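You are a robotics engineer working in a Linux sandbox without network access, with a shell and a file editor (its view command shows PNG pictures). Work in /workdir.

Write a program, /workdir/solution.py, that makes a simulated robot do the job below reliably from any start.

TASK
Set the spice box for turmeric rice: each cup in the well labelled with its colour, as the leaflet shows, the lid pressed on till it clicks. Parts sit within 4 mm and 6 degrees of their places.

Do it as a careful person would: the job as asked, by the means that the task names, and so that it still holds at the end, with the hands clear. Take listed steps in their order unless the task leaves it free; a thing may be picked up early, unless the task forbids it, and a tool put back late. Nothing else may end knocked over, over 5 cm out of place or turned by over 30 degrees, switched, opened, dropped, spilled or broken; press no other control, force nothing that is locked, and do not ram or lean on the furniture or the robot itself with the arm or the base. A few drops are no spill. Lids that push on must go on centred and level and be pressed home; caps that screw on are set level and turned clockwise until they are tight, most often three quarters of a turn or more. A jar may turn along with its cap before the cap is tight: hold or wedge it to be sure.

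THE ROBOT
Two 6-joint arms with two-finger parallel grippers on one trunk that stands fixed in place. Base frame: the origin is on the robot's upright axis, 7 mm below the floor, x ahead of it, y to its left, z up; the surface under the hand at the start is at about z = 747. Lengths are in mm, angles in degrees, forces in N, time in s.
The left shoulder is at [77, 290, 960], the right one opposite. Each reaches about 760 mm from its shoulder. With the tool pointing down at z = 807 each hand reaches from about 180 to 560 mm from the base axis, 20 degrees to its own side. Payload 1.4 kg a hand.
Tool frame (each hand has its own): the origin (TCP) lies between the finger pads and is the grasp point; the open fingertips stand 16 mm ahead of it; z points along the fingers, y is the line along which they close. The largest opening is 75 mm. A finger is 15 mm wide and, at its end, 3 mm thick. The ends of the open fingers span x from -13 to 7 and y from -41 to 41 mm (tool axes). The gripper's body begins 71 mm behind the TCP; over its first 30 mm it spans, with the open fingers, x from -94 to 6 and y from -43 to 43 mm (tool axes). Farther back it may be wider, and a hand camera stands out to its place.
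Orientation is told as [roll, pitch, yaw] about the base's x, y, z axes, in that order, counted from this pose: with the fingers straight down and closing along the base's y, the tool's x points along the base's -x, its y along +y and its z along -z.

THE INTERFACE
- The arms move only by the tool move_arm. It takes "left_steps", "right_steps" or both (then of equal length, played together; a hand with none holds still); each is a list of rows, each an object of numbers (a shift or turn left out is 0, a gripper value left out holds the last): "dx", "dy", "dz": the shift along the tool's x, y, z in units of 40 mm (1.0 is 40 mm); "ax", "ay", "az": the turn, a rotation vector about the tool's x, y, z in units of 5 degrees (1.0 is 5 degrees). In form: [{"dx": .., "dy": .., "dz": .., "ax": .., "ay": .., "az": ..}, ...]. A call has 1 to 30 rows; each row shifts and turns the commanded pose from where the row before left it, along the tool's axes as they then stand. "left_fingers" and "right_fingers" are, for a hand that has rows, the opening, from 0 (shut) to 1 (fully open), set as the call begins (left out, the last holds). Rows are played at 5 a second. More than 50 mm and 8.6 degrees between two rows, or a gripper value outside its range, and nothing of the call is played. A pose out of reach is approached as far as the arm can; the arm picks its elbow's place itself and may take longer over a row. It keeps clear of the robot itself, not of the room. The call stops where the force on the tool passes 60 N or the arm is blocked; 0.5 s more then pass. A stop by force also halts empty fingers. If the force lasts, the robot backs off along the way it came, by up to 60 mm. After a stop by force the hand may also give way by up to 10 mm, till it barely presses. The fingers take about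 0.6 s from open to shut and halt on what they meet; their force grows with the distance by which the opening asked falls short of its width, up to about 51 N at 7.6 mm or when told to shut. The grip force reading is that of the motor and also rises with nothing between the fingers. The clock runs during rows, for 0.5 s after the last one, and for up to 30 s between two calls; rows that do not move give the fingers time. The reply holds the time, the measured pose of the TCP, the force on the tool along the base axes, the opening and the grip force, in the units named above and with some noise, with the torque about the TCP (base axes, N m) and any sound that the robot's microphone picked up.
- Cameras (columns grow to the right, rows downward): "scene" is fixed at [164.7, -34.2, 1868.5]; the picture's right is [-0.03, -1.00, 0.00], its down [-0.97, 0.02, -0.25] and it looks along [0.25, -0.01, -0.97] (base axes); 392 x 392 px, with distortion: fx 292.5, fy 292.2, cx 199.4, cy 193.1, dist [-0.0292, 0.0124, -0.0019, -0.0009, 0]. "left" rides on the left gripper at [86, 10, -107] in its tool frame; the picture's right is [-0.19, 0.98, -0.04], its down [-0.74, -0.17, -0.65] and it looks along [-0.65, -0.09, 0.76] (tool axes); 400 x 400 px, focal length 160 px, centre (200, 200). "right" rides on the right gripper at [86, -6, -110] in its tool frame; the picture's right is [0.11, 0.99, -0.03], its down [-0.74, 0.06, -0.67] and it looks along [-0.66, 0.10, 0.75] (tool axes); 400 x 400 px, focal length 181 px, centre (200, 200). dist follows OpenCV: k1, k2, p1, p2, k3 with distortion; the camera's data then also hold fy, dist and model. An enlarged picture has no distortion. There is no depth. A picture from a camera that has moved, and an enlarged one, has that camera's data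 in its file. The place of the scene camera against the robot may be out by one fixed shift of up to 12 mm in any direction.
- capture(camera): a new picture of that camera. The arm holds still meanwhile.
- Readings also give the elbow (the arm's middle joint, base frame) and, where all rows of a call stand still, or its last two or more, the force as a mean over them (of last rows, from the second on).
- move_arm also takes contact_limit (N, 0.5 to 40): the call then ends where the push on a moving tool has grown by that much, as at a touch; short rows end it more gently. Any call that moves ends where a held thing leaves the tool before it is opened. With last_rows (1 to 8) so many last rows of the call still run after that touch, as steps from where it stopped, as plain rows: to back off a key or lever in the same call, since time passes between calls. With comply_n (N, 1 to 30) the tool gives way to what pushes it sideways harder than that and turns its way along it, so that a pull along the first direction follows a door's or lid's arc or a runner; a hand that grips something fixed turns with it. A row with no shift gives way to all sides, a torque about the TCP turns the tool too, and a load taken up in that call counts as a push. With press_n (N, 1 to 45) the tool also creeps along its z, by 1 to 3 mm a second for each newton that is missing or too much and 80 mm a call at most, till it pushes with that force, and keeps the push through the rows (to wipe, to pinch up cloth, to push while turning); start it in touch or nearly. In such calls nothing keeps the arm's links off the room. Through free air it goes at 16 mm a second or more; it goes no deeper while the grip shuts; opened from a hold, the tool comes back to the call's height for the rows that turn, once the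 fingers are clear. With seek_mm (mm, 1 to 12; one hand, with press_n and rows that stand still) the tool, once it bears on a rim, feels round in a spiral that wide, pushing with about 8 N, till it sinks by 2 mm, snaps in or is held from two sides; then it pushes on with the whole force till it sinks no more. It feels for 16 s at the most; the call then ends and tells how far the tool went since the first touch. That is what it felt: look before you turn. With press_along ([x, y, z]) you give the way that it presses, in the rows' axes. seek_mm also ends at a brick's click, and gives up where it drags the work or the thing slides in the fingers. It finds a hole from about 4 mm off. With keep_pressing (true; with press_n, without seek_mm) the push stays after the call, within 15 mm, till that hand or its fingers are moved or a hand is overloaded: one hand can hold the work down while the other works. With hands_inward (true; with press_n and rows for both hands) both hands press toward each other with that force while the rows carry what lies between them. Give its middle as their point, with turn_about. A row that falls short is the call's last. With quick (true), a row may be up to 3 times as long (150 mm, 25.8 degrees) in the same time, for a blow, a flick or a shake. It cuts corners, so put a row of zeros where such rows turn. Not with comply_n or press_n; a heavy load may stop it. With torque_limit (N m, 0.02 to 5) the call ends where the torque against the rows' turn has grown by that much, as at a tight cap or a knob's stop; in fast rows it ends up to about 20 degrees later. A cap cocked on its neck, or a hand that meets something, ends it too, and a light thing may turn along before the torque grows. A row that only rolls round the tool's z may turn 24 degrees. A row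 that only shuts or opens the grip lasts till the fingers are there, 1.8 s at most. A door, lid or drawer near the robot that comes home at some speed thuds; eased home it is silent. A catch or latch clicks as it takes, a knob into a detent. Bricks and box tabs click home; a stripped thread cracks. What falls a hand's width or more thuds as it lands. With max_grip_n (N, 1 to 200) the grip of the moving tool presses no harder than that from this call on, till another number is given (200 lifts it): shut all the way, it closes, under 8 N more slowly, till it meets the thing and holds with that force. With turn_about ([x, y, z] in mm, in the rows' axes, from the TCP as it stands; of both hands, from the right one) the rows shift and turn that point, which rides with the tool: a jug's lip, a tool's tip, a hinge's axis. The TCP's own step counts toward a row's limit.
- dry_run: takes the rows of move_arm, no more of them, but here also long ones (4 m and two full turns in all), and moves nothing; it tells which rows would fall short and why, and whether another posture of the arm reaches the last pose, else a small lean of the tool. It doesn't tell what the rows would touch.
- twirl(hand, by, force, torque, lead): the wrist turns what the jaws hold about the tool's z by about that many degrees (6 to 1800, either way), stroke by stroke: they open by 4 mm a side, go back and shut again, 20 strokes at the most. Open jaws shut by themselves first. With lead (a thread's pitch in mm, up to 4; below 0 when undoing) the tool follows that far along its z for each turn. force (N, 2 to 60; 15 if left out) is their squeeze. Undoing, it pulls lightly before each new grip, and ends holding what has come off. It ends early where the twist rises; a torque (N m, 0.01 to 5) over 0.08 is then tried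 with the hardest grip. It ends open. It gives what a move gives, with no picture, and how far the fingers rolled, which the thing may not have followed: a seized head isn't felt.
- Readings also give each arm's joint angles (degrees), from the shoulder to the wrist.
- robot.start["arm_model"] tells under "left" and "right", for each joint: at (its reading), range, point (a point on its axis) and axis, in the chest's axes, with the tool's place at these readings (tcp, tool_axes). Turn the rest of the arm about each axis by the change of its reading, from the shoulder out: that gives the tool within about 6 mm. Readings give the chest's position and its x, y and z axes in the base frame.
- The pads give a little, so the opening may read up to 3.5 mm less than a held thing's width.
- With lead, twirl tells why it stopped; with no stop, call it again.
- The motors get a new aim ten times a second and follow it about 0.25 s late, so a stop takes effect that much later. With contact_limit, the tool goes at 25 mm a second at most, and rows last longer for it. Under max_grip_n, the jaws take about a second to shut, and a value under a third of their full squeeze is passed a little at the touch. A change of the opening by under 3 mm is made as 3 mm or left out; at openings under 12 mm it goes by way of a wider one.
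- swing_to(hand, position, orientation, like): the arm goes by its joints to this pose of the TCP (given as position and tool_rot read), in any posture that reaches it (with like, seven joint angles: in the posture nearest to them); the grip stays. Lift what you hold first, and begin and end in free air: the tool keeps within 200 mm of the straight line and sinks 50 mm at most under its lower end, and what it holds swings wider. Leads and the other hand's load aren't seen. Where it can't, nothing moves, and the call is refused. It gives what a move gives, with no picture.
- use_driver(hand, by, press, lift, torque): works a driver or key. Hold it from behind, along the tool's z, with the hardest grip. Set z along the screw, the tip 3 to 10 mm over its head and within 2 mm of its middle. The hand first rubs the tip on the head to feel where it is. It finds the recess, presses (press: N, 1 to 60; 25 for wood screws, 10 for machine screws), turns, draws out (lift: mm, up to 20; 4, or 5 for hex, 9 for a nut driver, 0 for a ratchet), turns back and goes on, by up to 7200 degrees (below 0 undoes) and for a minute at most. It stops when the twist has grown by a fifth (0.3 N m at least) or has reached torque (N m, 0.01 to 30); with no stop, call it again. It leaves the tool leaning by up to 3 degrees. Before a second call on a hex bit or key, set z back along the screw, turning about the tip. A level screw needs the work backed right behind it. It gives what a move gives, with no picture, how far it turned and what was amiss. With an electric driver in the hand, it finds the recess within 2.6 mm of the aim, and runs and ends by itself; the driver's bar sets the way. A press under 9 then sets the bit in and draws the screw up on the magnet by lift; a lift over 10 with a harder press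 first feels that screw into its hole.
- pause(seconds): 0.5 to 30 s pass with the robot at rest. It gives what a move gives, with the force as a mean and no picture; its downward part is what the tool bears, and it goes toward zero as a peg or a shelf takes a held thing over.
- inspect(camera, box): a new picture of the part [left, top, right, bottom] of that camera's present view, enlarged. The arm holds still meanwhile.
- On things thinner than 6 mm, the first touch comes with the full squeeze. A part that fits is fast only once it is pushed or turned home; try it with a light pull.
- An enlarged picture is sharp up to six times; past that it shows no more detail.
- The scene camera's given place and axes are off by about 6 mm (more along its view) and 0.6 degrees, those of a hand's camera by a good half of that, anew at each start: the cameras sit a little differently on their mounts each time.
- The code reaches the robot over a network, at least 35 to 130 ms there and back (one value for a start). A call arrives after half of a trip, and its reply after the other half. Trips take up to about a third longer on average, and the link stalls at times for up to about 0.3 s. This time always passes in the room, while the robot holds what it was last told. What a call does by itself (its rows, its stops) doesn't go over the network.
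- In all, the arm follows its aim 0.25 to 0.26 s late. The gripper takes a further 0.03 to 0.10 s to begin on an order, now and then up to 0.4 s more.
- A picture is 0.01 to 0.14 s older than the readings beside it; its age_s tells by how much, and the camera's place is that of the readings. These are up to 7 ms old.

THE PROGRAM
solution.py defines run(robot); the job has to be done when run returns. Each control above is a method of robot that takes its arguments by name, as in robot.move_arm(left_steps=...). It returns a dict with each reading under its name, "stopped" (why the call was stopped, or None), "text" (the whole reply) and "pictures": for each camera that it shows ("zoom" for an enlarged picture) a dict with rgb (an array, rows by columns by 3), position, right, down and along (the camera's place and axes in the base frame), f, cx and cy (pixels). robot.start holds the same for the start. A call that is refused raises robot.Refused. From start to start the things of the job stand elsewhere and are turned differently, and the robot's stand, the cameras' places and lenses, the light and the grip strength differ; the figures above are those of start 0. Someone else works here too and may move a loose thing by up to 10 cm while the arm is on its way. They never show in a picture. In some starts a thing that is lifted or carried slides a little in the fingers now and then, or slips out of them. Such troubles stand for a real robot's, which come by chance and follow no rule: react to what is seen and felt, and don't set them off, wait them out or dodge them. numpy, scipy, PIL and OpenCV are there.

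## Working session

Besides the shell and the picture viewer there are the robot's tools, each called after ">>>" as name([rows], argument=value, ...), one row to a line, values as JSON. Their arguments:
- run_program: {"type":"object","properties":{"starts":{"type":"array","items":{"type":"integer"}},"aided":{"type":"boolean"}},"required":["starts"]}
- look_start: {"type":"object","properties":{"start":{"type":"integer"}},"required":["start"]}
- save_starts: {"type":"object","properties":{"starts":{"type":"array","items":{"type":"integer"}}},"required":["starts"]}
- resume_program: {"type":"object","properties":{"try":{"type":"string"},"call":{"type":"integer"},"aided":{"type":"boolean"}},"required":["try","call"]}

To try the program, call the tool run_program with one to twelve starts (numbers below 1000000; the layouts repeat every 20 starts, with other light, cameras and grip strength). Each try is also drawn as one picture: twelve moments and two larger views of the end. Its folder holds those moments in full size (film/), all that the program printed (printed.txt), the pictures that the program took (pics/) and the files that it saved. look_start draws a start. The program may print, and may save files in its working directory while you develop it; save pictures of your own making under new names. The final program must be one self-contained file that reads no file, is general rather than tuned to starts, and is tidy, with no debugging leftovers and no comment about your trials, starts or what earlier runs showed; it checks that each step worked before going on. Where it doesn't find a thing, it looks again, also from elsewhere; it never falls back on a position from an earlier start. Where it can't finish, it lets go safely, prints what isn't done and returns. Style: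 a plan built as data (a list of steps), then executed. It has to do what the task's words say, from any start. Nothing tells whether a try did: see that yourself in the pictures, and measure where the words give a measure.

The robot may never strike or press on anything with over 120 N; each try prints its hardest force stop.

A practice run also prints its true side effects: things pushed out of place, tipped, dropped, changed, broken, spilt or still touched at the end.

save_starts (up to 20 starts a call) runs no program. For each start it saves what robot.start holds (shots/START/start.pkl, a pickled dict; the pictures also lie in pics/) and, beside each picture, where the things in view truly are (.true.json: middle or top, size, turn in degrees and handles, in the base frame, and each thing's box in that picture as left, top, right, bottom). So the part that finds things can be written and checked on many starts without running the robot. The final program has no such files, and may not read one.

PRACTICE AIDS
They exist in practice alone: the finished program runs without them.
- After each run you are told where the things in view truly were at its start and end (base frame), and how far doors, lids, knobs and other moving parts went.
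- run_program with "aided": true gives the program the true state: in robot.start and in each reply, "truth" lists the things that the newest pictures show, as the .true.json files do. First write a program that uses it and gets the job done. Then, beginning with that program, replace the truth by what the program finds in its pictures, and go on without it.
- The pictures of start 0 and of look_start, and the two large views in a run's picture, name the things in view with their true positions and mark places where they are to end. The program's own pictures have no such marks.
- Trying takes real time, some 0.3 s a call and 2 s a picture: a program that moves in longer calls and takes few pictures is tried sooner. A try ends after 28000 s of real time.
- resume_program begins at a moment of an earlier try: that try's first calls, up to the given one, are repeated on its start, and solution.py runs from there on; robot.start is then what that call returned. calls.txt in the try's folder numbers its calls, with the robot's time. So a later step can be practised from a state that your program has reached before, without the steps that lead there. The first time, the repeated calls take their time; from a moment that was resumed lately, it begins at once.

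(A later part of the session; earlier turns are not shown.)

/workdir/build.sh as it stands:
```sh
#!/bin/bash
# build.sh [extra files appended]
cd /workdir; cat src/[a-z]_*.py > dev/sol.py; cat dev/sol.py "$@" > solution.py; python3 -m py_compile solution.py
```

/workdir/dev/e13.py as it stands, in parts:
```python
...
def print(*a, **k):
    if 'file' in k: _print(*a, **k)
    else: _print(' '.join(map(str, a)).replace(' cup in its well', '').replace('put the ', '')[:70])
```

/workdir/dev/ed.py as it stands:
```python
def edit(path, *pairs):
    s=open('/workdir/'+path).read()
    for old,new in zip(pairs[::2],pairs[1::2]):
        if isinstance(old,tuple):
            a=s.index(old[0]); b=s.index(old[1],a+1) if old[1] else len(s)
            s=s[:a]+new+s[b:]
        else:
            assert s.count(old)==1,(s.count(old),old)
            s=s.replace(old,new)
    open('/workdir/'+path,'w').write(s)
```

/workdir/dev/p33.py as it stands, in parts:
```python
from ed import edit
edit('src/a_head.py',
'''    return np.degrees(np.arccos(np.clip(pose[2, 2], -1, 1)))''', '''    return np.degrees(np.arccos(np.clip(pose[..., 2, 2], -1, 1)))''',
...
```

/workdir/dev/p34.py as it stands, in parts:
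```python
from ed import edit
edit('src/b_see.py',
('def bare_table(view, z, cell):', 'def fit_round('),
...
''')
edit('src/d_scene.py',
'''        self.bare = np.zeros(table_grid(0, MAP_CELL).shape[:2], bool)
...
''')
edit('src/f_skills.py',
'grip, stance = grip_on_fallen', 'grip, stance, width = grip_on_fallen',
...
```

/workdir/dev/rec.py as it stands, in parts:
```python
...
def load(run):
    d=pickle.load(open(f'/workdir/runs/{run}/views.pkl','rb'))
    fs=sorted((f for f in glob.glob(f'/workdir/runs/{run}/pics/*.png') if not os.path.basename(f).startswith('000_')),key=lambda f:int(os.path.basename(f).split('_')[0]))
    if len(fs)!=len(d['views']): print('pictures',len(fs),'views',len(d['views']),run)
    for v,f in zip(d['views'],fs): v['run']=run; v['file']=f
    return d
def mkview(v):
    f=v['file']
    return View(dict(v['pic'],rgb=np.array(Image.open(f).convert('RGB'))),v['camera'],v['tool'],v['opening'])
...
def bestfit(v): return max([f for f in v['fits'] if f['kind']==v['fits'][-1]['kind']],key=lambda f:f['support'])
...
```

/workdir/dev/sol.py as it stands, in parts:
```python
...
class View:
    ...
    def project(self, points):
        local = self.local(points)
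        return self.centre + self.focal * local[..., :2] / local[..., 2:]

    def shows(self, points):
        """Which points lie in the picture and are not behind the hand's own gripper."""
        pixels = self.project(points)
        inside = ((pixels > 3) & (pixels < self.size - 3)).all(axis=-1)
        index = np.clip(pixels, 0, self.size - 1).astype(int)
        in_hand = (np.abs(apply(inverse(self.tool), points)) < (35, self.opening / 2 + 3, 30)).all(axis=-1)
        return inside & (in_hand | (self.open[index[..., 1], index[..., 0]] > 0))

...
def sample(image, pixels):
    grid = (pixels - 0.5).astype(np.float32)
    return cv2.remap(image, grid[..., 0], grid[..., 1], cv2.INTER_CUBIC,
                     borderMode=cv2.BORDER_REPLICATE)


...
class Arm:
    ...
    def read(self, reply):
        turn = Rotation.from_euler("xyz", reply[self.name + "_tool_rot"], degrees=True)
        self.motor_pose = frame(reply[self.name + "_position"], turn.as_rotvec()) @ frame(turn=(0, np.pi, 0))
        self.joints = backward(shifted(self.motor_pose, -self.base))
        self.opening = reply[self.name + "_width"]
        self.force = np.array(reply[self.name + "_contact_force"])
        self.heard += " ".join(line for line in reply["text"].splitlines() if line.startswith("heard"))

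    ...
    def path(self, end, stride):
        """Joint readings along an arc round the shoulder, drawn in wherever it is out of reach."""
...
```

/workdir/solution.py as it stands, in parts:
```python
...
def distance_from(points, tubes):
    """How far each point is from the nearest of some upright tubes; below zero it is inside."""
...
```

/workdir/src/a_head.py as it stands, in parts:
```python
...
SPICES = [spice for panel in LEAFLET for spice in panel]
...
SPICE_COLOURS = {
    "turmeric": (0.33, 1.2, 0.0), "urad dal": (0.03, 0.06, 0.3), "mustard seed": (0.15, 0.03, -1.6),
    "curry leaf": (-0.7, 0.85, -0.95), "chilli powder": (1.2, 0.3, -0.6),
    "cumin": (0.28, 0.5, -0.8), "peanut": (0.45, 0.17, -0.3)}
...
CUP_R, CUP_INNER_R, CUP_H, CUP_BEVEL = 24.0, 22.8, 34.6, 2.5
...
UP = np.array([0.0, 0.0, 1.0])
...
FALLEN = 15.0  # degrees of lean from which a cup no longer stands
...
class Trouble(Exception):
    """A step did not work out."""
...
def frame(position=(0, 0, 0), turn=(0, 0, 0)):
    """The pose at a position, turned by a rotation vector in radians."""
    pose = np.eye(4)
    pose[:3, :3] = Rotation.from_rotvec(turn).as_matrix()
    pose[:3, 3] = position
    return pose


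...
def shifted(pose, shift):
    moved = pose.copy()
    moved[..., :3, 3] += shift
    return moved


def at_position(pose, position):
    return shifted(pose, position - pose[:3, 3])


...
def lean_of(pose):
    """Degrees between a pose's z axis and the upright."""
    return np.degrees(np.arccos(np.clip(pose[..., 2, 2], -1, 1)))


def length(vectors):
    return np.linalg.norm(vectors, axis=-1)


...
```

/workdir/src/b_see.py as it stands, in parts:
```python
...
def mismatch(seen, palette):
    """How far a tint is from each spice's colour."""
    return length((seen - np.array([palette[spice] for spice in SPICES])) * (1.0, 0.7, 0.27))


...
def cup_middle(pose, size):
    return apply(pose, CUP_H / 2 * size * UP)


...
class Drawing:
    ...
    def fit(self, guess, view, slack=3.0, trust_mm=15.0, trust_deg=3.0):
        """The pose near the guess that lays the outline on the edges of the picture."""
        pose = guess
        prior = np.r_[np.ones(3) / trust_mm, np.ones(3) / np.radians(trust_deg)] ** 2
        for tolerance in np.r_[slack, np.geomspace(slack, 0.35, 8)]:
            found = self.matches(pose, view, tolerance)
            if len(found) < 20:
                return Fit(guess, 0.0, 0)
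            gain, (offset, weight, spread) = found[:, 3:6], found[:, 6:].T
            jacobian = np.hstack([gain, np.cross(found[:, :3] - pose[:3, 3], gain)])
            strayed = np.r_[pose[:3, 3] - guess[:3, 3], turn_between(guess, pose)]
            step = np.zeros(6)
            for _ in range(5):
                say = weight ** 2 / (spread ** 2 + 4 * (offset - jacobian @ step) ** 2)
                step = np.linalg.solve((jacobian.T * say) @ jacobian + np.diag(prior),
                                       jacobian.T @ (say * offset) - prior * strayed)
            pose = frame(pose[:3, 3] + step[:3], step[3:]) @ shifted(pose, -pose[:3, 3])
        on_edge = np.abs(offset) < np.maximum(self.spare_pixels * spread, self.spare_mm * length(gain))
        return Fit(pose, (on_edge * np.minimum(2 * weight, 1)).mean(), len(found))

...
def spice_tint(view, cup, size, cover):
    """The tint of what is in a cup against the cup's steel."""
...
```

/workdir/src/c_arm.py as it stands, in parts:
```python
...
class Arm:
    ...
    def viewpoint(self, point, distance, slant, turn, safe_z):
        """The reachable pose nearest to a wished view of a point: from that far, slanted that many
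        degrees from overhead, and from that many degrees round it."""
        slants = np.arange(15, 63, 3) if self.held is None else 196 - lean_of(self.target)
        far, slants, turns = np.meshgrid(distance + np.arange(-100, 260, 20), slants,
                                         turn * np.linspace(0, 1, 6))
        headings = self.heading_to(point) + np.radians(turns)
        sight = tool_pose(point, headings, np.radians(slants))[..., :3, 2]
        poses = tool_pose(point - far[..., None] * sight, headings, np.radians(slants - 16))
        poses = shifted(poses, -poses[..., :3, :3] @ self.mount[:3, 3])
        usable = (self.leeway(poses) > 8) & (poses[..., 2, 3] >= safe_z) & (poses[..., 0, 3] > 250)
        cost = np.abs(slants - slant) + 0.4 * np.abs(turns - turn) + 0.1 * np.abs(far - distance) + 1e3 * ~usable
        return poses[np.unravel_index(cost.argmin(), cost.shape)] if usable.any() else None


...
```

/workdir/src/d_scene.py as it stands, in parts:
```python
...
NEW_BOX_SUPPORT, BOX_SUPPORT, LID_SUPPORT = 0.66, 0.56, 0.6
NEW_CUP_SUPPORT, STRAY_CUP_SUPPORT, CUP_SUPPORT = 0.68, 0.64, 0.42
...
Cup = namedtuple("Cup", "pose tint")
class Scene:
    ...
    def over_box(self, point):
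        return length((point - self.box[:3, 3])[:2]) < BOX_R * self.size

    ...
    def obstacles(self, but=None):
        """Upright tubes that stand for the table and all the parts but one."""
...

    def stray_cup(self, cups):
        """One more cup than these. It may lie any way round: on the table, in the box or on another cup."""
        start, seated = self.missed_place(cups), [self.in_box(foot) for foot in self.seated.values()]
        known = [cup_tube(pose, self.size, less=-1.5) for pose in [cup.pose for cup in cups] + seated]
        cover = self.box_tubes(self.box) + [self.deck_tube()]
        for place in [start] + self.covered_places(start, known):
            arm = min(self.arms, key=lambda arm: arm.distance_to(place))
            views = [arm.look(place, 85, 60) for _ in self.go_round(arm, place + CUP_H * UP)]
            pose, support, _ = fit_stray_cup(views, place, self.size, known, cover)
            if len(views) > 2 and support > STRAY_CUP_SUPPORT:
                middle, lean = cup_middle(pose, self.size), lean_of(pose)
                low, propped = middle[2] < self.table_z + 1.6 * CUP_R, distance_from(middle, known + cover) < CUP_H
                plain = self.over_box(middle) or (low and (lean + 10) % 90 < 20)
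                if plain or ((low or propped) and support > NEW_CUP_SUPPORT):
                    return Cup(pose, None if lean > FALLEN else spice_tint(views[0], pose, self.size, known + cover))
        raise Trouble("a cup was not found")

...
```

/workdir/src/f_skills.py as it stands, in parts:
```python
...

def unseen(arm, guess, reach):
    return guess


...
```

```bash
cd /workdir; python3 - <<'E'
import glob,re
import numpy as np
T=[];F=[]
for f in sorted(glob.glob('runs/028*/log.txt')):
    L=open(f).read().split('\n')
    for i,l in enumerate(L):
        if 'cup_at (4,' in l:
            s=float(re.search(r'sup ([0-9.]+)',L[i-1]).group(1))
            at=np.array(re.search(r'at \[(.*?)\]',L[i-1]).group(1).split(),float)
            ft=np.array(re.search(r'array\(\[(.*?)\]',l).group(1).split(','),float)
            (T if 'True' in l else F).append((s,round(float(np.abs(at-ft).max()),1),'None' in L[i-1]))
print('accepted',sorted(T)); print('rejected',len(F),sorted(F)[-8:])
E
dev/F 028_start6 1,24p; echo; grep -E "!!|TRUTH curry|settle|>> pinch" runs/028_start11/log.txt | grep -B14 "pinch the fingers" | sed -E 's/ +/ /g' | cut -c1-140
```

```text
accepted [(0.76, 2.0, False), (0.76, 2.5, False), (0.8, 2.1, False), (0.93, 0.8, False), (0.96, 1.1, False), (0.97, 0.7, False), (0.97, 1.1, False), (0.97, 1.6, False), (0.98, 1.1, False), (0.98, 1.6, False), (1.0, 0.5, False), (1.0, 0.5, False), (1.0, 1.2, False)]
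rejected 65 [(0.59, 12.0, False), (0.59, 13.9, True), (0.6, 11.2, True), (0.61, 10.4, False), (0.61, 10.8, False), (0.65, 13.2, False), (0.65, 13.5, False), (0.65, 13.6, False)]
[26]  (([4, 3, 6, 5, 2, 1, 0]), 'lead 0.33', ([0.04, 0.08, 0.08, 0.15, 0.04, 0.03, 0.02]))
[43]  (([3, 0, 6, 2, 5, 1, 4]), 'lead 0.53', ([0.01, 0.07, 0.01, 0.08, 0.1 , 0.02, 0.05]))
[180] DROPPED urad dal [593.0, 49.0, 788.0] 31
[310]  4 views at [610. 49. 747.]: sup 0.66 middle [601. 43. 789.] lean 30
[310]  (([5, 4, 1, 3, 0, 2]), 'lead 0.43', ([0. , 0.01, 0.08, 0.1 , 0.02, 0.06]))
[310] grip_on_fallen ((right, 36.00, 0.73), (5.65, 0.57), 48.00)
[358]  (([5, 4, 0, 3, 1, 2]), 'lead 0.52', ([0.16, 0.01, 0.1 , 0.09, 0.03, 0.07]))
[481] DROPPED mustard seed [532.0, 19.0, 784.0] 17
[625]  4 views at [510. 0. 747.]: sup 0.90 middle [542. 16. 782.] lean 17
[625]  (([4, 1, 3, 0, 2]), 'lead 0.40', ([0. , 0.09, 0.1 , 0.02, 0.05]))
[625] grip_on_fallen ((left, 36.00, -0.47), (inf, -2.01), 48.00)
[758]  4 views at [547. 15. 747.]: sup 0.64 middle [542. 14. 788.] lean 22
[758]  (([4, 1, 3, 0, 2]), 'lead 0.41', ([0. , 0.09, 0.1 , 0.02, 0.04]))
[758] grip_on_fallen ((left, 36.00, -0.47), (inf, -2.02), 48.00)
[888]  4 views at [548. 11. 747.]: sup 0.67 middle [540. 17. 787.] lean 17
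[888]  (([4, 1, 3, 0, 2]), 'lead 0.40', ([0. , 0.09, 0.1 , 0.02, 0.05]))
[888] grip_on_fallen ((left, 36.00, 0.42), (5.98, -0.44), 48.00)
[936]  (([3, 1, 4, 0, 2]), 'lead 0.52', ([0.15, 0.09, 0.1 , 0.03, 0.06]))
[1055] DROPPED curry leaf [541.0, 149.0, 779.0] 0
[1084]  (([0, 3, 1, 2]), 'lead 0.52', ([0.26, 0.1 , 0.02, 0.06]))
[1311] DROPPED no peanut
[1323]  (([0]), 'lead 999.75', ([0.25]))

[319] settle right err [ 0.1 -0.19 -0.99] rot [-0.2 0.09 -0.02]
[322] settle right err [-0.27 0.96 2.43] rot [-0.01 0.01 0.08]
[327] settle right err [-0.12 1.17 1.6 ] rot [ 0.35 -0.05 0.25]
[332] !! seat_cup test 
[332] !! place_cup test 
[370] >> pinch . (right, 17.00, 0.52) 0.20 [ 649.4 -177.4 748.8] . [ 0. 0. 17.65] 48.07 60.07 25
[376] settle right err [0.93 1.5 0.76] rot [-0.15 0.33 0.35]
[379] settle right err [-9.81 -2.44 -0.41] rot [-0.22 1.03 -0.34]
[382] settle right err [-2.42 0.12 -8.27] rot [ 0.1 -0.43 0. ]
[385] settle right err [-2.11 -0.6 -2.97] rot [ 0.06 -0.54 0.15]
[388] settle right err [-2.32 1.24 -2.15] rot [0.13 0.2 0.2 ]
[391] settle right err [-3.84 -1.15 -9.15] rot [ 0.06 0.8 -0.05]
[394] settle right err [2.78 0.79 6.9 ] rot [ 0.04 -0.76 0. ]
[397] settle right err [-3.34 -0.98 -9.06] rot [-0.34 1.01 -0.04]
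[398] !! pinch the fingers did not get round the part cup sup 0.90/187 at [ 664.8 -171.6 753.5] lean 0.8
```

```bash
cd /workdir && cp -r src src_bak_0105a && ./build.sh && python3 - <<'E'
import ast,re,collections,builtins
s=open('solution.py').read();t=ast.parse(s)
loads=collections.Counter()
for n in ast.walk(t):
    if isinstance(n,ast.Name) and isinstance(n.ctx,ast.Load): loads[n.id]+=1
    if isinstance(n,ast.Attribute) and isinstance(n.ctx,ast.Load): loads[n.attr]+=1
defined=set()
for n in ast.walk(t):
    if isinstance(n,(ast.FunctionDef,ast.ClassDef)):
        defined.add(n.name)
        if not loads[n.name] and n.name not in('run','__init__'): print('unused def',n.name)
    if isinstance(n,ast.Attribute) and isinstance(n.ctx,ast.Store) and not loads[n.attr]: print('unused attr',n.attr)
    if isinstance(n,ast.Name) and isinstance(n.ctx,ast.Store): defined.add(n.id)
    if isinstance(n,ast.arg): defined.add(n.arg)
    if isinstance(n,ast.ExceptHandler) and n.name: defined.add(n.name)
    if isinstance(n,ast.alias):
        defined.add(n.asname or n.name)
        if not loads[n.asname or n.name]: print('unused import',n.name)
for n in t.body:
    if isinstance(n,ast.Assign):
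        for m in ast.walk(n):
            if isinstance(m,ast.Name) and isinstance(m.ctx,ast.Store) and not loads[m.id]: print('unused const',m.id)
for f in ast.walk(t):
    if isinstance(f,ast.FunctionDef):
        L={m.id for m in ast.walk(f) if isinstance(m,ast.Name) and isinstance(m.ctx,ast.Load)}
        for m in ast.walk(f):
            if isinstance(m,ast.Name) and isinstance(m.ctx,ast.Store) and m.id not in L and m.id!='_': print('unused local',f.name,m.id)
        for a in f.args.args:
            if a.arg not in L and a.arg!='self': print('unused arg',f.name,a.arg)
import symtable
top=symtable.symtable(s,'s','exec');G={x.get_name() for x in top.get_symbols() if x.is_assigned() or x.is_imported() or x.is_namespace()}
def walk(tb):
    for x in tb.get_symbols():
        if x.is_global() and x.get_name() not in G and not hasattr(builtins,x.get_name()): print('undefined',tb.get_name(),x.get_name())
    for c in tb.get_children(): walk(c)
walk(top)
print(len(s.split('\n')),collections.Counter(len(l)//5*5 for l in s.split('\n') if len(l)>100))
for i,l in enumerate(s.split('\n')):
    if len(l)>112: print(i+1,len(l),l)
E
grep -nE "print\(|open\(|truth|pickle|import " solution.py
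```

```text
unused arg unseen arm
unused arg unseen reach
1970 Counter({100: 39, 105: 27, 110: 12, 115: 3})
791 114             between = frame(near[:3, 3] + share * (far - near)[:3, 3], share * turn) @ shifted(near, -near[:3, 3])
810 116                 after = frame(self.aim[:3, 3] + shift / pieces, turn / pieces) @ shifted(self.aim, -self.aim[:3, 3])
912 113         cost = np.abs(slants - slant) + 0.4 * np.abs(turns - turn) + 0.1 * np.abs(far - distance) + 1e3 * ~usable
1059 114         return (swept & ~self.bare).sum() < 12 and distance_from(grid[swept], self.obstacles("box")[1:]).min() > 0
1274 115                 low, propped = middle[2] < self.table_z + 1.6 * CUP_R, distance_from(middle, known + cover) < CUP_H
1277 117                     return Cup(pose, None if lean > FALLEN else spice_tint(views[0], pose, self.size, known + cover))
1288 114         costs = [np.zeros(len(SPICES)) if cup.tint is None else mismatch(cup.tint, SPICE_COLOURS) for cup in cups]
1299 114         if fit.support < np.interp(length((fit.pose - self.box)[:3, 3]), (2, 12), (BOX_SUPPORT, NEW_BOX_SUPPORT)):
7:from collections import namedtuple
8:from functools import partial
9:from itertools import product
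11:import cv2
12:import numpy as np
13:from scipy.optimize import least_squares, linear_sum_assignment
14:from scipy.spatial.transform import Rotation
1941:            print(f"{step.what}: {trouble}")
1959:        print(f"letting go: {trouble}")
1967:            print("Not done: " + "; ".join(step.what for step in PLAN[count:]))
1969:    print("The spice box is set and its lid has clicked.")
```

```bash
cd /workdir && cat dev/leaf.py | head -40; ls shots | tr '\n' ' '; cat dev/chk.py
```

```text
from base import *
import json
ims=[]
for s in range(20):
    d=pickle.load(open(f'../shots/{s}/start.pkl','rb'));c=d['pictures']['scene']
    T={x['name']:x for k in('scene','left','right') for x in json.load(open(f'../shots/{s}/pics/000_{k}.true.json'))['things']}
    b=T['spice box'];z0=b['foot_top_z'][0]
    v,y=np.mgrid[420:0:-1.4,340:-340:-1.4]
    P=np.stack([730+v*.5,b['centre'][1]-30+y,z0+v*.866],-1);u=proj(c,P).astype(np.float32)
    im=cv2.remap(c['rgb'],u[...,0]-.5,u[...,1]-.5,cv2.INTER_CUBIC);im=np.clip(im*230./np.percentile(im,97),0,255).astype(np.uint8);ims.append(im)
cv2.imwrite('../pics/m.png',np.vstack([np.hstack(ims[i:i+4]) for i in range(0,20,4)])[...,::-1])
0 1 10 11 12 13 14 15 16 17 18 19 2 3 4 5 6 7 8 9 # reads "box x y z turn | turmeric | mustard | urad | chilli | curry | peanut | cumin | lid" rows from stdin
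import sys, numpy as np
for line in sys.stdin:
    if not line.strip(): continue
    v = np.array(line.split(), float); n, box, turn = v[0], v[1:4], v[4]; P = v[5:].reshape(8, 3) - box
    ring = P[1:7]; r = np.linalg.norm(ring[:, :2], axis=1).mean()
    a = np.radians(turn + 90 + 60 * np.arange(6))
    err = np.linalg.norm(ring[:, :2] - r * np.c_[np.cos(a), np.sin(a)], axis=1)
    print(int(n), 'pitch %.1f' % r, 'worst cup %.1f' % max(err.max(), np.hypot(*P[0, :2])), 'cup z', sorted(set(P[:7, 2])), 'lid xy %.1f z %.0f (z/pitch %.3f)' % (np.hypot(*P[7, :2]), P[7, 2], P[7, 2] / r))
```

```bash
cd /workdir/dev && cat > leaf2.py <<'E'
from rec import *
ims=[]
for run in sorted(glob.glob('/workdir/runs/022*')):
    V=load(os.path.basename(run))['views']
    box=[bestfit(v)['pose'] for v in V if 'read_labels' in v['who'] and v['fits']][0]
    h,y=np.mgrid[330:0:-1.3,330:-330:-1.3]
    P=np.stack([700+h*.5,box[1,3]-30+y,box[2,3]+h*.866],-1)
    best=None
    for v in V[:60]:
        if 'wide_view' in v['who'] or v is V[0]:
            view=mkview(v);s=view.shows(P[::10,::10]).mean()
            if best is None or s>best[0]: best=(s,view)
    im=sample(best[1].rgb,best[1].project(P));ims.append(np.clip(im*230./np.percentile(im,97),0,255).astype(np.uint8))
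cv2.imwrite('/tmp/leaf.png',np.vstack([np.hstack(ims[i:i+3]) for i in range(0,12,3)])[...,::-1])
E
python3 leaf2.py
```

```text
(no output)
```

View /tmp/leaf.png

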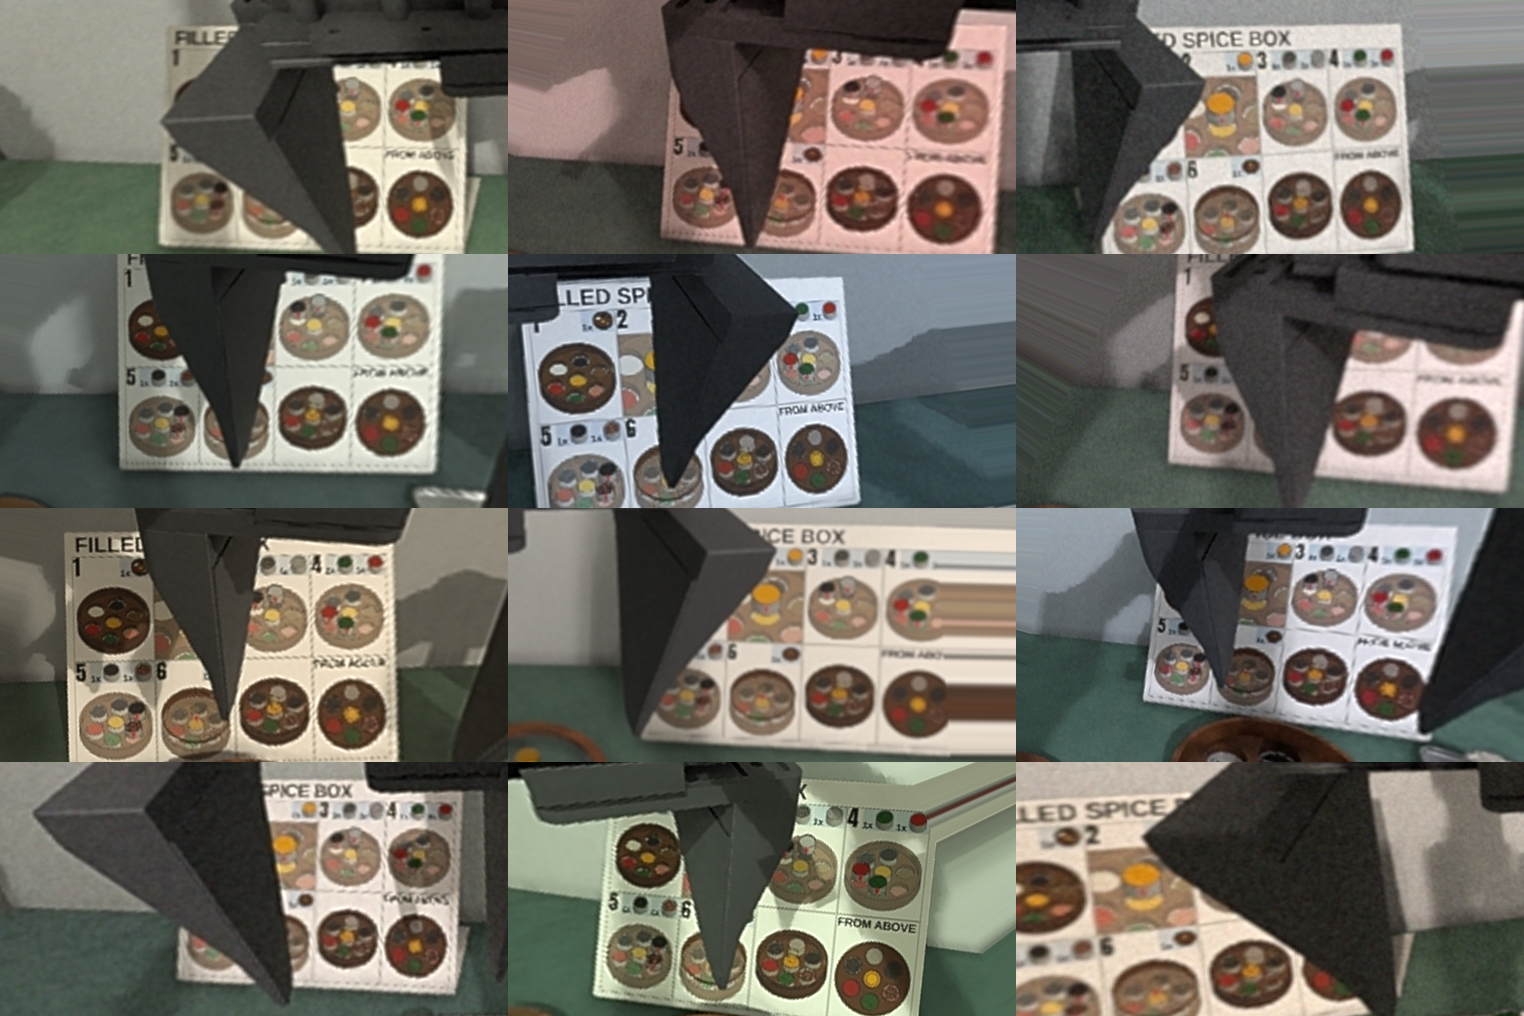

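```bash
cd /workdir/dev && python3 - <<'E'
from ed import edit
edit('src/a_head.py',
"def at_position(pose, position):",
'''def stepped(pose, shift, turn):
    """The pose shifted, and turned about its own origin, both in base axes."""
    return frame(pose[:3, 3] + shift, turn) @ shifted(pose, -pose[:3, 3])


def at_position(pose, position):''')
edit('src/b_see.py',
"frame(pose[:3, 3] + step[:3], step[3:]) @ shifted(pose, -pose[:3, 3])","stepped(pose, step[:3], step[3:])")
edit('src/c_arm.py',
'''            between = frame(near[:3, 3] + share * (far - near)[:3, 3], share * turn) @ shifted(near, -near[:3, 3])
            pose = frame(self.base, heading * UP) @ between
''','''            pose = frame(self.base, heading * UP) @ stepped(near, share * (far - near)[:3, 3], share * turn)
''',
"frame(self.aim[:3, 3] + shift / pieces, turn / pieces) @ shifted(self.aim, -self.aim[:3, 3])","stepped(self.aim, shift / pieces, turn / pieces)",
" + 0.1 * np.abs(far - distance) + 1e3 * ~usable\n"," + 0.1 * np.abs(far - distance)\n",
"return poses[np.unravel_index(cost.argmin(), cost.shape)] if usable.any() else None","return poses[usable][cost[usable].argmin()] if usable.any() else None")
edit('src/d_scene.py',
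'''        return (swept & ~self.bare).sum() < 12 and distance_from(grid[swept], self.obstacles("box")[1:]).min() > 0
''','''        room = distance_from(grid[swept], self.obstacles("box")[1:]).min()
        return room > 0 and (swept & ~self.bare).sum() < 12
''',
('            if len(views) > 2 and support > STRAY_CUP_SUPPORT:','        raise Trouble("a cup was not found")'),
'''            if len(views) > 2 and support > self.proof_needed(pose, known + cover):
                stands = lean_of(pose) <= FALLEN
                return Cup(pose, spice_tint(views[0], pose, self.size, known + cover) if stands else None)
''',
"    def stray_cup(self, cups):",
'''    def proof_needed(self, pose, props):
        """The support that a stray cup needs: more where it could only rest against something."""
        middle = cup_middle(pose, self.size)
        low, square = middle[2] < self.table_z + 1.6 * CUP_R, (lean_of(pose) + 10) % 90 < 20
        if self.over_box(middle) or (low and square):
            return STRAY_CUP_SUPPORT
        return NEW_CUP_SUPPORT if low or distance_from(middle, props) < CUP_H else np.inf

    def stray_cup(self, cups):''',
"        costs = [np.zeros(len(SPICES)) if cup.tint is None else mismatch(cup.tint, SPICE_COLOURS) for cup in cups]",
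"        costs = [np.zeros(len(SPICES)) if cup.tint is None else mismatch(cup.tint, SPICE_COLOURS)\n                 for cup in cups]",
"        if fit.support < np.interp(length((fit.pose - self.box)[:3, 3]), (2, 12), (BOX_SUPPORT, NEW_BOX_SUPPORT)):",
"        moved = length((fit.pose - self.box)[:3, 3])\n        if fit.support < np.interp(moved, (2, 12), (BOX_SUPPORT, NEW_BOX_SUPPORT)):")
edit('src/f_skills.py',
"def unseen(arm, guess, reach):\n","def unseen(arm, guess, reach):\n    \"\"\"The \"see\" for a part that is put down by feel alone.\"\"\"\n")
E
cd ..; ./build.sh; md5sum solution.py; tail -12 solution.py; awk 'length>112' solution.py
```

```text
f8cb27fc3fd697699da49adf7016835b  solution.py
    except Trouble as trouble:
        print(f"letting go: {trouble}")


def run(robot):
    scene = Scene(robot)
    for count, step in enumerate(PLAN):
        if not carry_out(scene, step):
            give_up(scene)
            print("Not done: " + "; ".join(step.what for step in PLAN[count:]))
            return
    print("The spice box is set and its lid has clicked.")
```

>>> run_program(starts=[212,213,214,215,216,217,218,219,220,221])

```text
start 212: the program ran to its end; ended at 658 s after 613 calls; force stops 0; side effects: none; picture: runs/029_start212/film.png
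truly, at the start (base frame, mm): spice box middle [445.0, 211.0, 756.0], turned -164.0 degrees; turmeric cup middle [470.0, -134.0, 752.0], turned -171.0 degrees; mustard seed cup middle [604.0, -72.0, 752.0], turned -81.0 degrees; urad dal cup middle [566.0, 61.0, 752.0], turned -101.0 degrees; chilli powder cup middle [496.0, -34.0, 752.0], turned -11.0 degrees; curry leaf cup middle [530.0, -112.0, 752.0], turned 76.0 degrees; peanut cup middle [402.0, -8.0, 752.0], turned -79.0 degrees; cumin cup middle [434.0, -75.0, 752.0], turned -166.0 degrees; spice box lid middle [523.0, 515.0, 753.0], turned 178.0 degrees; napkin middle [488.0, -384.0, 754.0], its own corners [[489.0, -366.0, 732.0], [476.0, -484.0, 739.0], [512.0, -501.0, 732.0], [566.0, -269.0, 732.0]], 30% lying open
truly, at the end (base frame, mm): spice box middle [445.0, 211.0, 756.0], turned -164.0 degrees; turmeric cup middle [446.0, 211.0, 760.0], turned -72.0 degrees; mustard seed cup middle [463.0, 150.0, 760.0], turned -75.0 degrees; urad dal cup middle [506.0, 196.0, 760.0], turned -91.0 degrees; chilli powder cup middle [488.0, 257.0, 760.0], turned 61.0 degrees; curry leaf cup middle [426.0, 272.0, 760.0], turned 89.0 degrees; peanut cup middle [383.0, 226.0, 760.0], turned -48.0 degrees; cumin cup middle [400.0, 166.0, 760.0], turned -81.0 degrees; spice box lid middle [445.0, 211.0, 797.0], turned 139.0 degrees; napkin middle [488.0, -384.0, 754.0], its own corners [[489.0, -366.0, 732.0], [476.0, -484.0, 739.0], [512.0, -501.0, 732.0], [566.0, -269.0, 732.0]], 30% lying open
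The spice box is set and its lid has clicked.

start 213: the program ran to its end; ended at 768 s after 691 calls; force stops 0; side effects: none; picture: runs/029_start213/film.png
truly, at the start (base frame, mm): spice box middle [580.0, 77.0, 758.0], turned -13.0 degrees; turmeric cup middle [523.0, -210.0, 755.0], turned 83.0 degrees; mustard seed cup middle [442.0, -106.0, 755.0], turned -29.0 degrees; urad dal cup middle [589.0, -158.0, 755.0], turned 24.0 degrees; chilli powder cup middle [440.0, -262.0, 755.0], turned -110.0 degrees; curry leaf cup middle [575.0, -272.0, 755.0], turned -150.0 degrees; peanut cup middle [496.0, -293.0, 755.0], turned 45.0 degrees; cumin cup middle [454.0, -201.0, 755.0], turned 135.0 degrees; spice box lid middle [498.0, 384.0, 755.0], turned -176.0 degrees; napkin middle [488.0, -486.0, 757.0], its own corners [[490.0, -467.0, 735.0], [469.0, -585.0, 742.0], [505.0, -604.0, 735.0], [573.0, -376.0, 735.0]], 30% lying open; spice cup tray middle [513.0, -208.0, 740.0], turned -99.0 degrees
truly, at the end (base frame, mm): spice box middle [580.0, 77.0, 758.0], turned -13.0 degrees; turmeric cup middle [580.0, 78.0, 762.0], turned 150.0 degrees; mustard seed cup middle [594.0, 138.0, 762.0], turned 63.0 degrees; urad dal cup middle [536.0, 119.0, 762.0], turned 62.0 degrees; chilli powder cup middle [522.0, 59.0, 762.0], turned -116.0 degrees; curry leaf cup middle [565.0, 18.0, 762.0], turned -129.0 degrees; peanut cup middle [626.0, 34.0, 762.0], turned 135.0 degrees; cumin cup middle [640.0, 95.0, 762.0], turned -177.0 degrees; spice box lid middle [580.0, 77.0, 798.0], turned 149.0 degrees; napkin middle [488.0, -486.0, 757.0], its own corners [[490.0, -467.0, 735.0], [469.0, -585.0, 742.0], [505.0, -604.0, 735.0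], [573.0, -376.0, 735.0]], 30% lying open; spice cup tray middle [513.0, -208.0, 740.0], turned -99.0 degrees
The spice box is set and its lid has clicked.

start 214: the program ran to its end; ended at 767 s after 678 calls; force stops 0; side effects: none; picture: runs/029_start214/film.png
truly, at the start (base frame, mm): spice box middle [518.0, 99.0, 760.0], turned -10.0 degrees; turmeric cup middle [464.0, -210.0, 756.0], turned 116.0 degrees; mustard seed cup middle [639.0, -240.0, 756.0], turned -56.0 degrees; urad dal cup middle [455.0, -297.0, 756.0], turned -32.0 degrees; chilli powder cup middle [546.0, -289.0, 756.0], turned -1.0 degrees; curry leaf cup middle [417.0, -146.0, 756.0], turned -21.0 degrees; peanut cup middle [520.0, -181.0, 756.0], turned 173.0 degrees; cumin cup middle [568.0, -91.0, 756.0], turned 117.0 degrees; spice box lid middle [390.0, 417.0, 756.0], turned 77.0 degrees; napkin middle [580.0, -481.0, 758.0], its own corners [[578.0, -462.0, 736.0], [584.0, -581.0, 744.0], [622.0, -591.0, 736.0], [639.0, -354.0, 736.0]], 30% lying open; spice cup tray middle [528.0, -201.0, 741.0], turned -74.0 degrees
truly, at the end (base frame, mm): spice box middle [518.0, 99.0, 760.0], turned -10.0 degrees; turmeric cup middle [517.0, 100.0, 763.0], turned -176.0 degrees; mustard seed cup middle [528.0, 160.0, 763.0], turned -45.0 degrees; urad dal cup middle [470.0, 139.0, 763.0], turned 30.0 degrees; chilli powder cup middle [460.0, 77.0, 763.0], turned 21.0 degrees; curry leaf cup middle [508.0, 38.0, 763.0], turned -71.0 degrees; peanut cup middle [565.0, 61.0, 763.0], turned -124.0 degrees; cumin cup middle [576.0, 120.0, 763.0], turned -150.0 degrees; spice box lid middle [518.0, 99.0, 800.0], turned 33.0 degrees; napkin middle [580.0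, -481.0, 758.0], its own corners [[578.0, -462.0, 736.0], [584.0, -581.0, 744.0], [622.0, -591.0, 736.0], [639.0, -354.0, 736.0]], 30% lying open; spice cup tray middle [527.0, -201.0, 741.0], turned -74.0 degrees
The spice box is set and its lid has clicked.

start 215: the program ran to its end; ended at 855 s after 752 calls; force stops 0; side effects: none; picture: runs/029_start215/film.png
truly, at the start (base frame, mm): spice box middle [549.0, 51.0, 762.0], turned -122.0 degrees; turmeric cup middle [518.0, -245.0, 758.0], turned -36.0 degrees; mustard seed cup middle [441.0, -269.0, 758.0], turned 178.0 degrees; urad dal cup middle [427.0, -346.0, 758.0], turned 82.0 degrees; chilli powder cup middle [596.0, -326.0, 758.0], turned 7.0 degrees; curry leaf cup middle [601.0, -196.0, 758.0], turned 139.0 degrees; peanut cup middle [452.0, -164.0, 758.0], turned -71.0 degrees; cumin cup middle [534.0, -324.0, 758.0], turned -104.0 degrees; spice box lid middle [590.0, 330.0, 759.0], turned 6.0 degrees; napkin middle [432.0, -551.0, 760.0], its own corners [[436.0, -533.0, 738.0], [400.0, -646.0, 746.0], [433.0, -670.0, 738.0], [531.0, -453.0, 738.0]], 30% lying open; spice cup tray middle [524.0, -254.0, 743.0], turned -88.0 degrees
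truly, at the end (base frame, mm): spice box middle [549.0, 51.0, 762.0], turned -122.0 degrees; turmeric cup middle [548.0, 51.0, 766.0], turned 27.0 degrees; mustard seed cup middle [602.0, 17.0, 766.0], turned -112.0 degrees; urad dal cup middle [604.0, 81.0, 766.0], turned -166.0 degrees; chilli powder cup middle [551.0, 112.0, 766.0], turned 16.0 degrees; curry leaf cup middle [497.0, 84.0, 766.0], turned -167.0 degrees; peanut cup middle [494.0, 22.0, 766.0], turned -64.0 degrees; cumin cup middle [546.0, -10.0, 766.0], turned -63.0 degrees; spice box lid middle [549.0, 51.0, 802.0], turned -25.0 degrees; napkin middle [432.0, -551.0, 760.0], its own corners [[436.0, -533.0, 738.0], [400.0, -646.0, 746.0], [433.0, -670.0, 738.0], [531.0, -453.0, 738.0]], 30% lying open; spice cup tray middle [524.0, -254.0, 743.0], turned -88.0 degrees
The spice box is set and its lid has clicked.

start 216: the program ran to its end; ended at 855 s after 747 calls; force stops 0; side effects: none; picture: runs/029_start216/film.png
truly, at the start (base frame, mm): spice box middle [537.0, 84.0, 758.0], turned -93.0 degrees; turmeric cup middle [619.0, -145.0, 754.0], turned 58.0 degrees; mustard seed cup middle [542.0, -293.0, 754.0], turned 39.0 degrees; urad dal cup middle [446.0, -236.0, 754.0], turned 26.0 degrees; chilli powder cup middle [542.0, -213.0, 754.0], turned -147.0 degrees; curry leaf cup middle [451.0, -301.0, 754.0], turned -148.0 degrees; peanut cup middle [622.0, -301.0, 754.0], turned 88.0 degrees; cumin cup middle [469.0, -137.0, 754.0], turned -137.0 degrees; spice box lid middle [490.0, 465.0, 755.0], turned 121.0 degrees; napkin middle [522.0, -496.0, 755.0], its own corners [[522.0, -477.0, 733.0], [516.0, -596.0, 741.0], [553.0, -611.0, 733.0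], [592.0, -376.0, 733.0]], 30% lying open; spice cup tray middle [547.0, -236.0, 739.0], turned -89.0 degrees
truly, at the end (base frame, mm): spice box middle [537.0, 84.0, 758.0], turned -93.0 degrees; turmeric cup middle [536.0, 85.0, 762.0], turned 116.0 degrees; mustard seed cup middle [603.0, 80.0, 762.0], turned 113.0 degrees; urad dal cup middle [573.0, 140.0, 762.0], turned 150.0 degrees; chilli powder cup middle [506.0, 143.0, 762.0], turned -100.0 degrees; curry leaf cup middle [472.0, 88.0, 762.0], turned -52.0 degrees; peanut cup middle [502.0, 31.0, 762.0], turned 145.0 degrees; cumin cup middle [567.0, 25.0, 762.0], turned -127.0 degrees; spice box lid middle [537.0, 84.0, 800.0], turned 75.0 degrees; napkin middle [522.0, -496.0, 755.0], its own corners [[522.0, -477.0, 733.0], [516.0, -596.0, 741.0], [553.0, -611.0, 733.0], [592.0, -376.0, 733.0]], 30% lying open; spice cup tray middle [547.0, -236.0, 739.0], turned -89.0 degrees
put the urad dal cup in its well: the cup is not where it was
The spice box is set and its lid has clicked.

start 217: the program ran to its end; ended at 567 s after 561 calls; force stops 0; side effects: none; picture: runs/029_start217/film.png
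truly, at the start (base frame, mm): spice box middle [443.0, 38.0, 776.0], turned 82.0 degrees; turmeric cup middle [678.0, -269.0, 772.0], turned 112.0 degrees; mustard seed cup middle [586.0, -339.0, 772.0], turned 81.0 degrees; urad dal cup middle [594.0, -221.0, 772.0], turned -113.0 degrees; chilli powder cup middle [632.0, -141.0, 772.0], turned -134.0 degrees; curry leaf cup middle [477.0, -174.0, 772.0], turned -43.0 degrees; peanut cup middle [519.0, -349.0, 772.0], turned 7.0 degrees; cumin cup middle [502.0, -237.0, 772.0], turned -90.0 degrees; spice box lid middle [406.0, 377.0, 773.0], turned -139.0 degrees; napkin middle [544.0, -534.0, 771.0], its own corners [[544.0, -515.0, 749.0], [540.0, -634.0, 757.0], [578.0, -648.0, 749.0], [612.0, -412.0, 749.0]], 30% lying open
truly, at the end (base frame, mm): spice box middle [443.0, 38.0, 776.0], turned 82.0 degrees; turmeric cup middle [442.0, 38.0, 781.0], turned 152.0 degrees; mustard seed cup middle [373.0, 48.0, 781.0], turned 70.0 degrees; urad dal cup middle [398.0, -18.0, 781.0], turned -70.0 degrees; chilli powder cup middle [468.0, -28.0, 781.0], turned -41.0 degrees; curry leaf cup middle [514.0, 28.0, 781.0], turned -24.0 degrees; peanut cup middle [486.0, 95.0, 781.0], turned 37.0 degrees; cumin cup middle [415.0, 104.0, 781.0], turned 2.0 degrees; spice box lid middle [443.0, 38.0, 822.0], turned 171.0 degrees; napkin middle [544.0, -534.0, 771.0], its own corners [[544.0, -515.0, 749.0], [540.0, -634.0, 757.0], [578.0, -648.0, 749.0], [612.0, -412.0, 749.0]], 30% lying open; spice cup tray middle [574.0, -234.0, 755.0], turned -73.0 degrees
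The spice box is set and its lid has clicked.

start 218: the program ran to its end; ended at 282 s after 206 calls; force stops 0; side effects: none; picture: runs/029_start218/film.png
truly, at the start (base frame, mm): spice box middle [562.0, 14.0, 761.0], turned -95.0 degrees; turmeric cup middle [431.0, -145.0, 757.0], turned -91.0 degrees; mustard seed cup middle [500.0, -231.0, 757.0], turned 6.0 degrees; urad dal cup middle [464.0, -301.0, 757.0], turned -45.0 degrees; chilli powder cup middle [572.0, -209.0, 757.0], turned 21.0 degrees; curry leaf cup middle [548.0, -346.0, 757.0], turned -158.0 degrees; peanut cup middle [413.0, -225.0, 757.0], turned -55.0 degrees; cumin cup middle [396.0, -303.0, 757.0], turned -126.0 degrees; spice box lid middle [634.0, 289.0, 757.0], turned 168.0 degrees; spice cup tray middle [492.0, -238.0, 742.0], turned -109.0 degrees; napkin middle [410.0, -499.0, 758.0], its own corners [[415.0, -481.0, 736.0], [374.0, -592.0, 744.0], [405.0, -617.0, 736.0], [513.0, -405.0, 736.0]], 30% lying open
truly, at the end (base frame, mm): spice box middle [562.0, 14.0, 761.0], turned -95.0 degrees; turmeric cup middle [564.0, 14.0, 765.0], turned -74.0 degrees; mustard seed cup middle [500.0, -231.0, 757.0], turned 6.0 degrees; urad dal cup middle [315.0, 52.0, 753.0], turned 9.0 degrees; chilli powder cup middle [572.0, -209.0, 757.0], turned 21.0 degrees; curry leaf cup middle [548.0, -346.0, 757.0], turned -158.0 degrees; peanut cup middle [413.0, -225.0, 757.0], turned -55.0 degrees; cumin cup middle [396.0, -303.0, 757.0], turned -126.0 degrees; spice box lid middle [634.0, 289.0, 757.0], turned 168.0 degrees; napkin middle [410.0, -499.0, 758.0], its own corners [[415.0, -481.0, 736.0], [374.0, -592.0, 744.0], [405.0, -617.0, 736.0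], [513.0, -405.0, 736.0]], 30% lying open; spice cup tray middle [492.0, -238.0, 742.0], turned -109.0 degrees
put the urad dal cup in its well: the cup is not where it was
put the urad dal cup in its well: the cup is not where it was
put the urad dal cup in its well: the cup is not where it was
put the urad dal cup in its well: the cup is not where it was
put the urad dal cup in its well: the cup is not where it was
put the urad dal cup in its well: the cup is not where it was
put the urad dal cup in its well: the cup is not where it was
Not done: put the urad dal cup in its well; put the mustard seed cup in its well; put the curry leaf cup in its well; put the chilli powder cup in its well; put the cumin cup in its well; put the peanut cup in its well; check all the cups; press the lid on till it clicks; take the hands away

start 219: the program ran to its end; ended at 560 s after 554 calls; force stops 0; side effects: none; picture: runs/029_start219/film.png
truly, at the start (base frame, mm): spice box middle [541.0, -41.0, 770.0], turned -72.0 degrees; turmeric cup middle [422.0, -400.0, 766.0], turned -138.0 degrees; mustard seed cup middle [391.0, -293.0, 766.0], turned 40.0 degrees; urad dal cup middle [484.0, -315.0, 766.0], turned 105.0 degrees; chilli powder cup middle [566.0, -310.0, 766.0], turned -72.0 degrees; curry leaf cup middle [506.0, -411.0, 766.0], turned -93.0 degrees; peanut cup middle [444.0, -218.0, 766.0], turned 139.0 degrees; cumin cup middle [365.0, -367.0, 766.0], turned -2.0 degrees; spice box lid middle [609.0, 269.0, 767.0], turned 159.0 degrees; napkin middle [363.0, -610.0, 766.0], its own corners [[369.0, -592.0, 744.0], [329.0, -704.0, 751.0], [360.0, -729.0, 744.0], [466.0, -515.0, 744.0]], 30% lying open; spice cup tray middle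 [468.0, -326.0, 749.0], turned -118.0 degrees
truly, at the end (base frame, mm): spice box middle [541.0, -41.0, 770.0], turned -72.0 degrees; turmeric cup middle [542.0, -40.0, 775.0], turned -93.0 degrees; mustard seed cup middle [608.0, -19.0, 775.0], turned 117.0 degrees; urad dal cup middle [554.0, 28.0, 775.0], turned 165.0 degrees; chilli powder cup middle [490.0, 6.0, 775.0], turned -95.0 degrees; curry leaf cup middle [475.0, -62.0, 775.0], turned -53.0 degrees; peanut cup middle [526.0, -109.0, 775.0], turned -170.0 degrees; cumin cup middle [594.0, -88.0, 775.0], turned -1.0 degrees; spice box lid middle [541.0, -41.0, 816.0], turned 126.0 degrees; spice cup tray middle [468.0, -327.0, 749.0], turned -118.0 degrees; napkin middle [363.0, -610.0, 766.0], its own corners [[369.0, -592.0, 744.0], [329.0, -704.0, 751.0], [360.0, -729.0, 744.0], [466.0, -515.0, 744.0]], 30% lying open
The spice box is set and its lid has clicked.

start 220: the program ran to its end; ended at 783 s after 752 calls; force stops 0; side effects: none; picture: runs/029_start220/film.png
truly, at the start (base frame, mm): spice box middle [470.0, 100.0, 774.0], turned 162.0 degrees; turmeric cup middle [536.0, -291.0, 770.0], turned -16.0 degrees; mustard seed cup middle [372.0, -305.0, 770.0], turned -117.0 degrees; urad dal cup middle [399.0, -150.0, 770.0], turned 58.0 degrees; chilli powder cup middle [552.0, -134.0, 770.0], turned -146.0 degrees; curry leaf cup middle [465.0, -303.0, 770.0], turned 169.0 degrees; peanut cup middle [408.0, -223.0, 770.0], turned 163.0 degrees; cumin cup middle [478.0, -238.0, 770.0], turned 161.0 degrees; spice box lid middle [512.0, 390.0, 771.0], turned 80.0 degrees; napkin middle [453.0, -525.0, 770.0], its own corners [[456.0, -507.0, 748.0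], [431.0, -623.0, 755.0], [466.0, -644.0, 748.0], [543.0, -418.0, 748.0]], 30% lying open; spice cup tray middle [474.0, -224.0, 753.0], turned -97.0 degrees
truly, at the end (base frame, mm): spice box middle [470.0, 100.0, 774.0], turned 162.0 degrees; turmeric cup middle [469.0, 101.0, 778.0], turned 58.0 degrees; mustard seed cup middle [448.0, 34.0, 778.0], turned -51.0 degrees; urad dal cup middle [516.0, 48.0, 778.0], turned 72.0 degrees; chilli powder cup middle [539.0, 115.0, 778.0], turned -67.0 degrees; curry leaf cup middle [491.0, 165.0, 778.0], turned 126.0 degrees; peanut cup middle [422.0, 152.0, 778.0], turned -132.0 degrees; cumin cup middle [403.0, 86.0, 778.0], turned 160.0 degrees; spice box lid middle [470.0, 100.0, 819.0], turned 43.0 degrees; napkin middle [453.0, -525.0, 770.0], its own corners [[456.0, -507.0, 748.0], [431.0, -623.0, 755.0], [466.0, -644.0, 748.0], [543.0, -418.0, 748.0]], 30% lying open; spice cup tray middle [474.0, -224.0, 753.0], turned -97.0 degrees
put the chilli powder cup in its well: the cup is not where it was
The spice box is set and its lid has clicked.

start 221: the program ran to its end; ended at 558 s after 567 calls; force stops 0; side effects: none; picture: runs/029_start221/film.png
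truly, at the start (base frame, mm): spice box middle [456.0, 39.0, 773.0], turned 97.0 degrees; turmeric cup middle [593.0, -215.0, 769.0], turned 9.0 degrees; mustard seed cup middle [483.0, -258.0, 769.0], turned -135.0 degrees; urad dal cup middle [416.0, -177.0, 769.0], turned -173.0 degrees; chilli powder cup middle [395.0, -336.0, 769.0], turned -45.0 degrees; curry leaf cup middle [465.0, -353.0, 769.0], turned 166.0 degrees; peanut cup middle [415.0, -241.0, 769.0], turned 45.0 degrees; cumin cup middle [576.0, -341.0, 769.0], turned 159.0 degrees; spice box lid middle [560.0, 361.0, 769.0], turned -109.0 degrees; napkin middle [433.0, -545.0, 769.0], its own corners [[436.0, -526.0, 747.0], [409.0, -642.0, 754.0], [443.0, -663.0, 747.0], [525.0, -439.0, 747.0]], 30% lying open; spice cup tray middle [494.0, -265.0, 752.0], turned -100.0 degrees
truly, at the end (base frame, mm): spice box middle [456.0, 39.0, 773.0], turned 97.0 degrees; turmeric cup middle [456.0, 39.0, 777.0], turned 40.0 degrees; mustard seed cup middle [389.0, 31.0, 777.0], turned -111.0 degrees; urad dal cup middle [430.0, -24.0, 777.0], turned -157.0 degrees; chilli powder cup middle [499.0, -15.0, 777.0], turned -65.0 degrees; curry leaf cup middle [524.0, 48.0, 777.0], turned -165.0 degrees; peanut cup middle [482.0, 102.0, 777.0], turned 74.0 degrees; cumin cup middle [415.0, 94.0, 777.0], turned -93.0 degrees; spice box lid middle [456.0, 39.0, 818.0], turned -149.0 degrees; napkin middle [433.0, -545.0, 769.0], its own corners [[436.0, -526.0, 747.0], [409.0, -642.0, 754.0], [443.0, -663.0, 747.0], [525.0, -439.0, 747.0]], 30% lying open; spice cup tray middle [494.0, -265.0, 752.0], turned -100.0 degrees
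The spice box is set and its lid has clicked.
```

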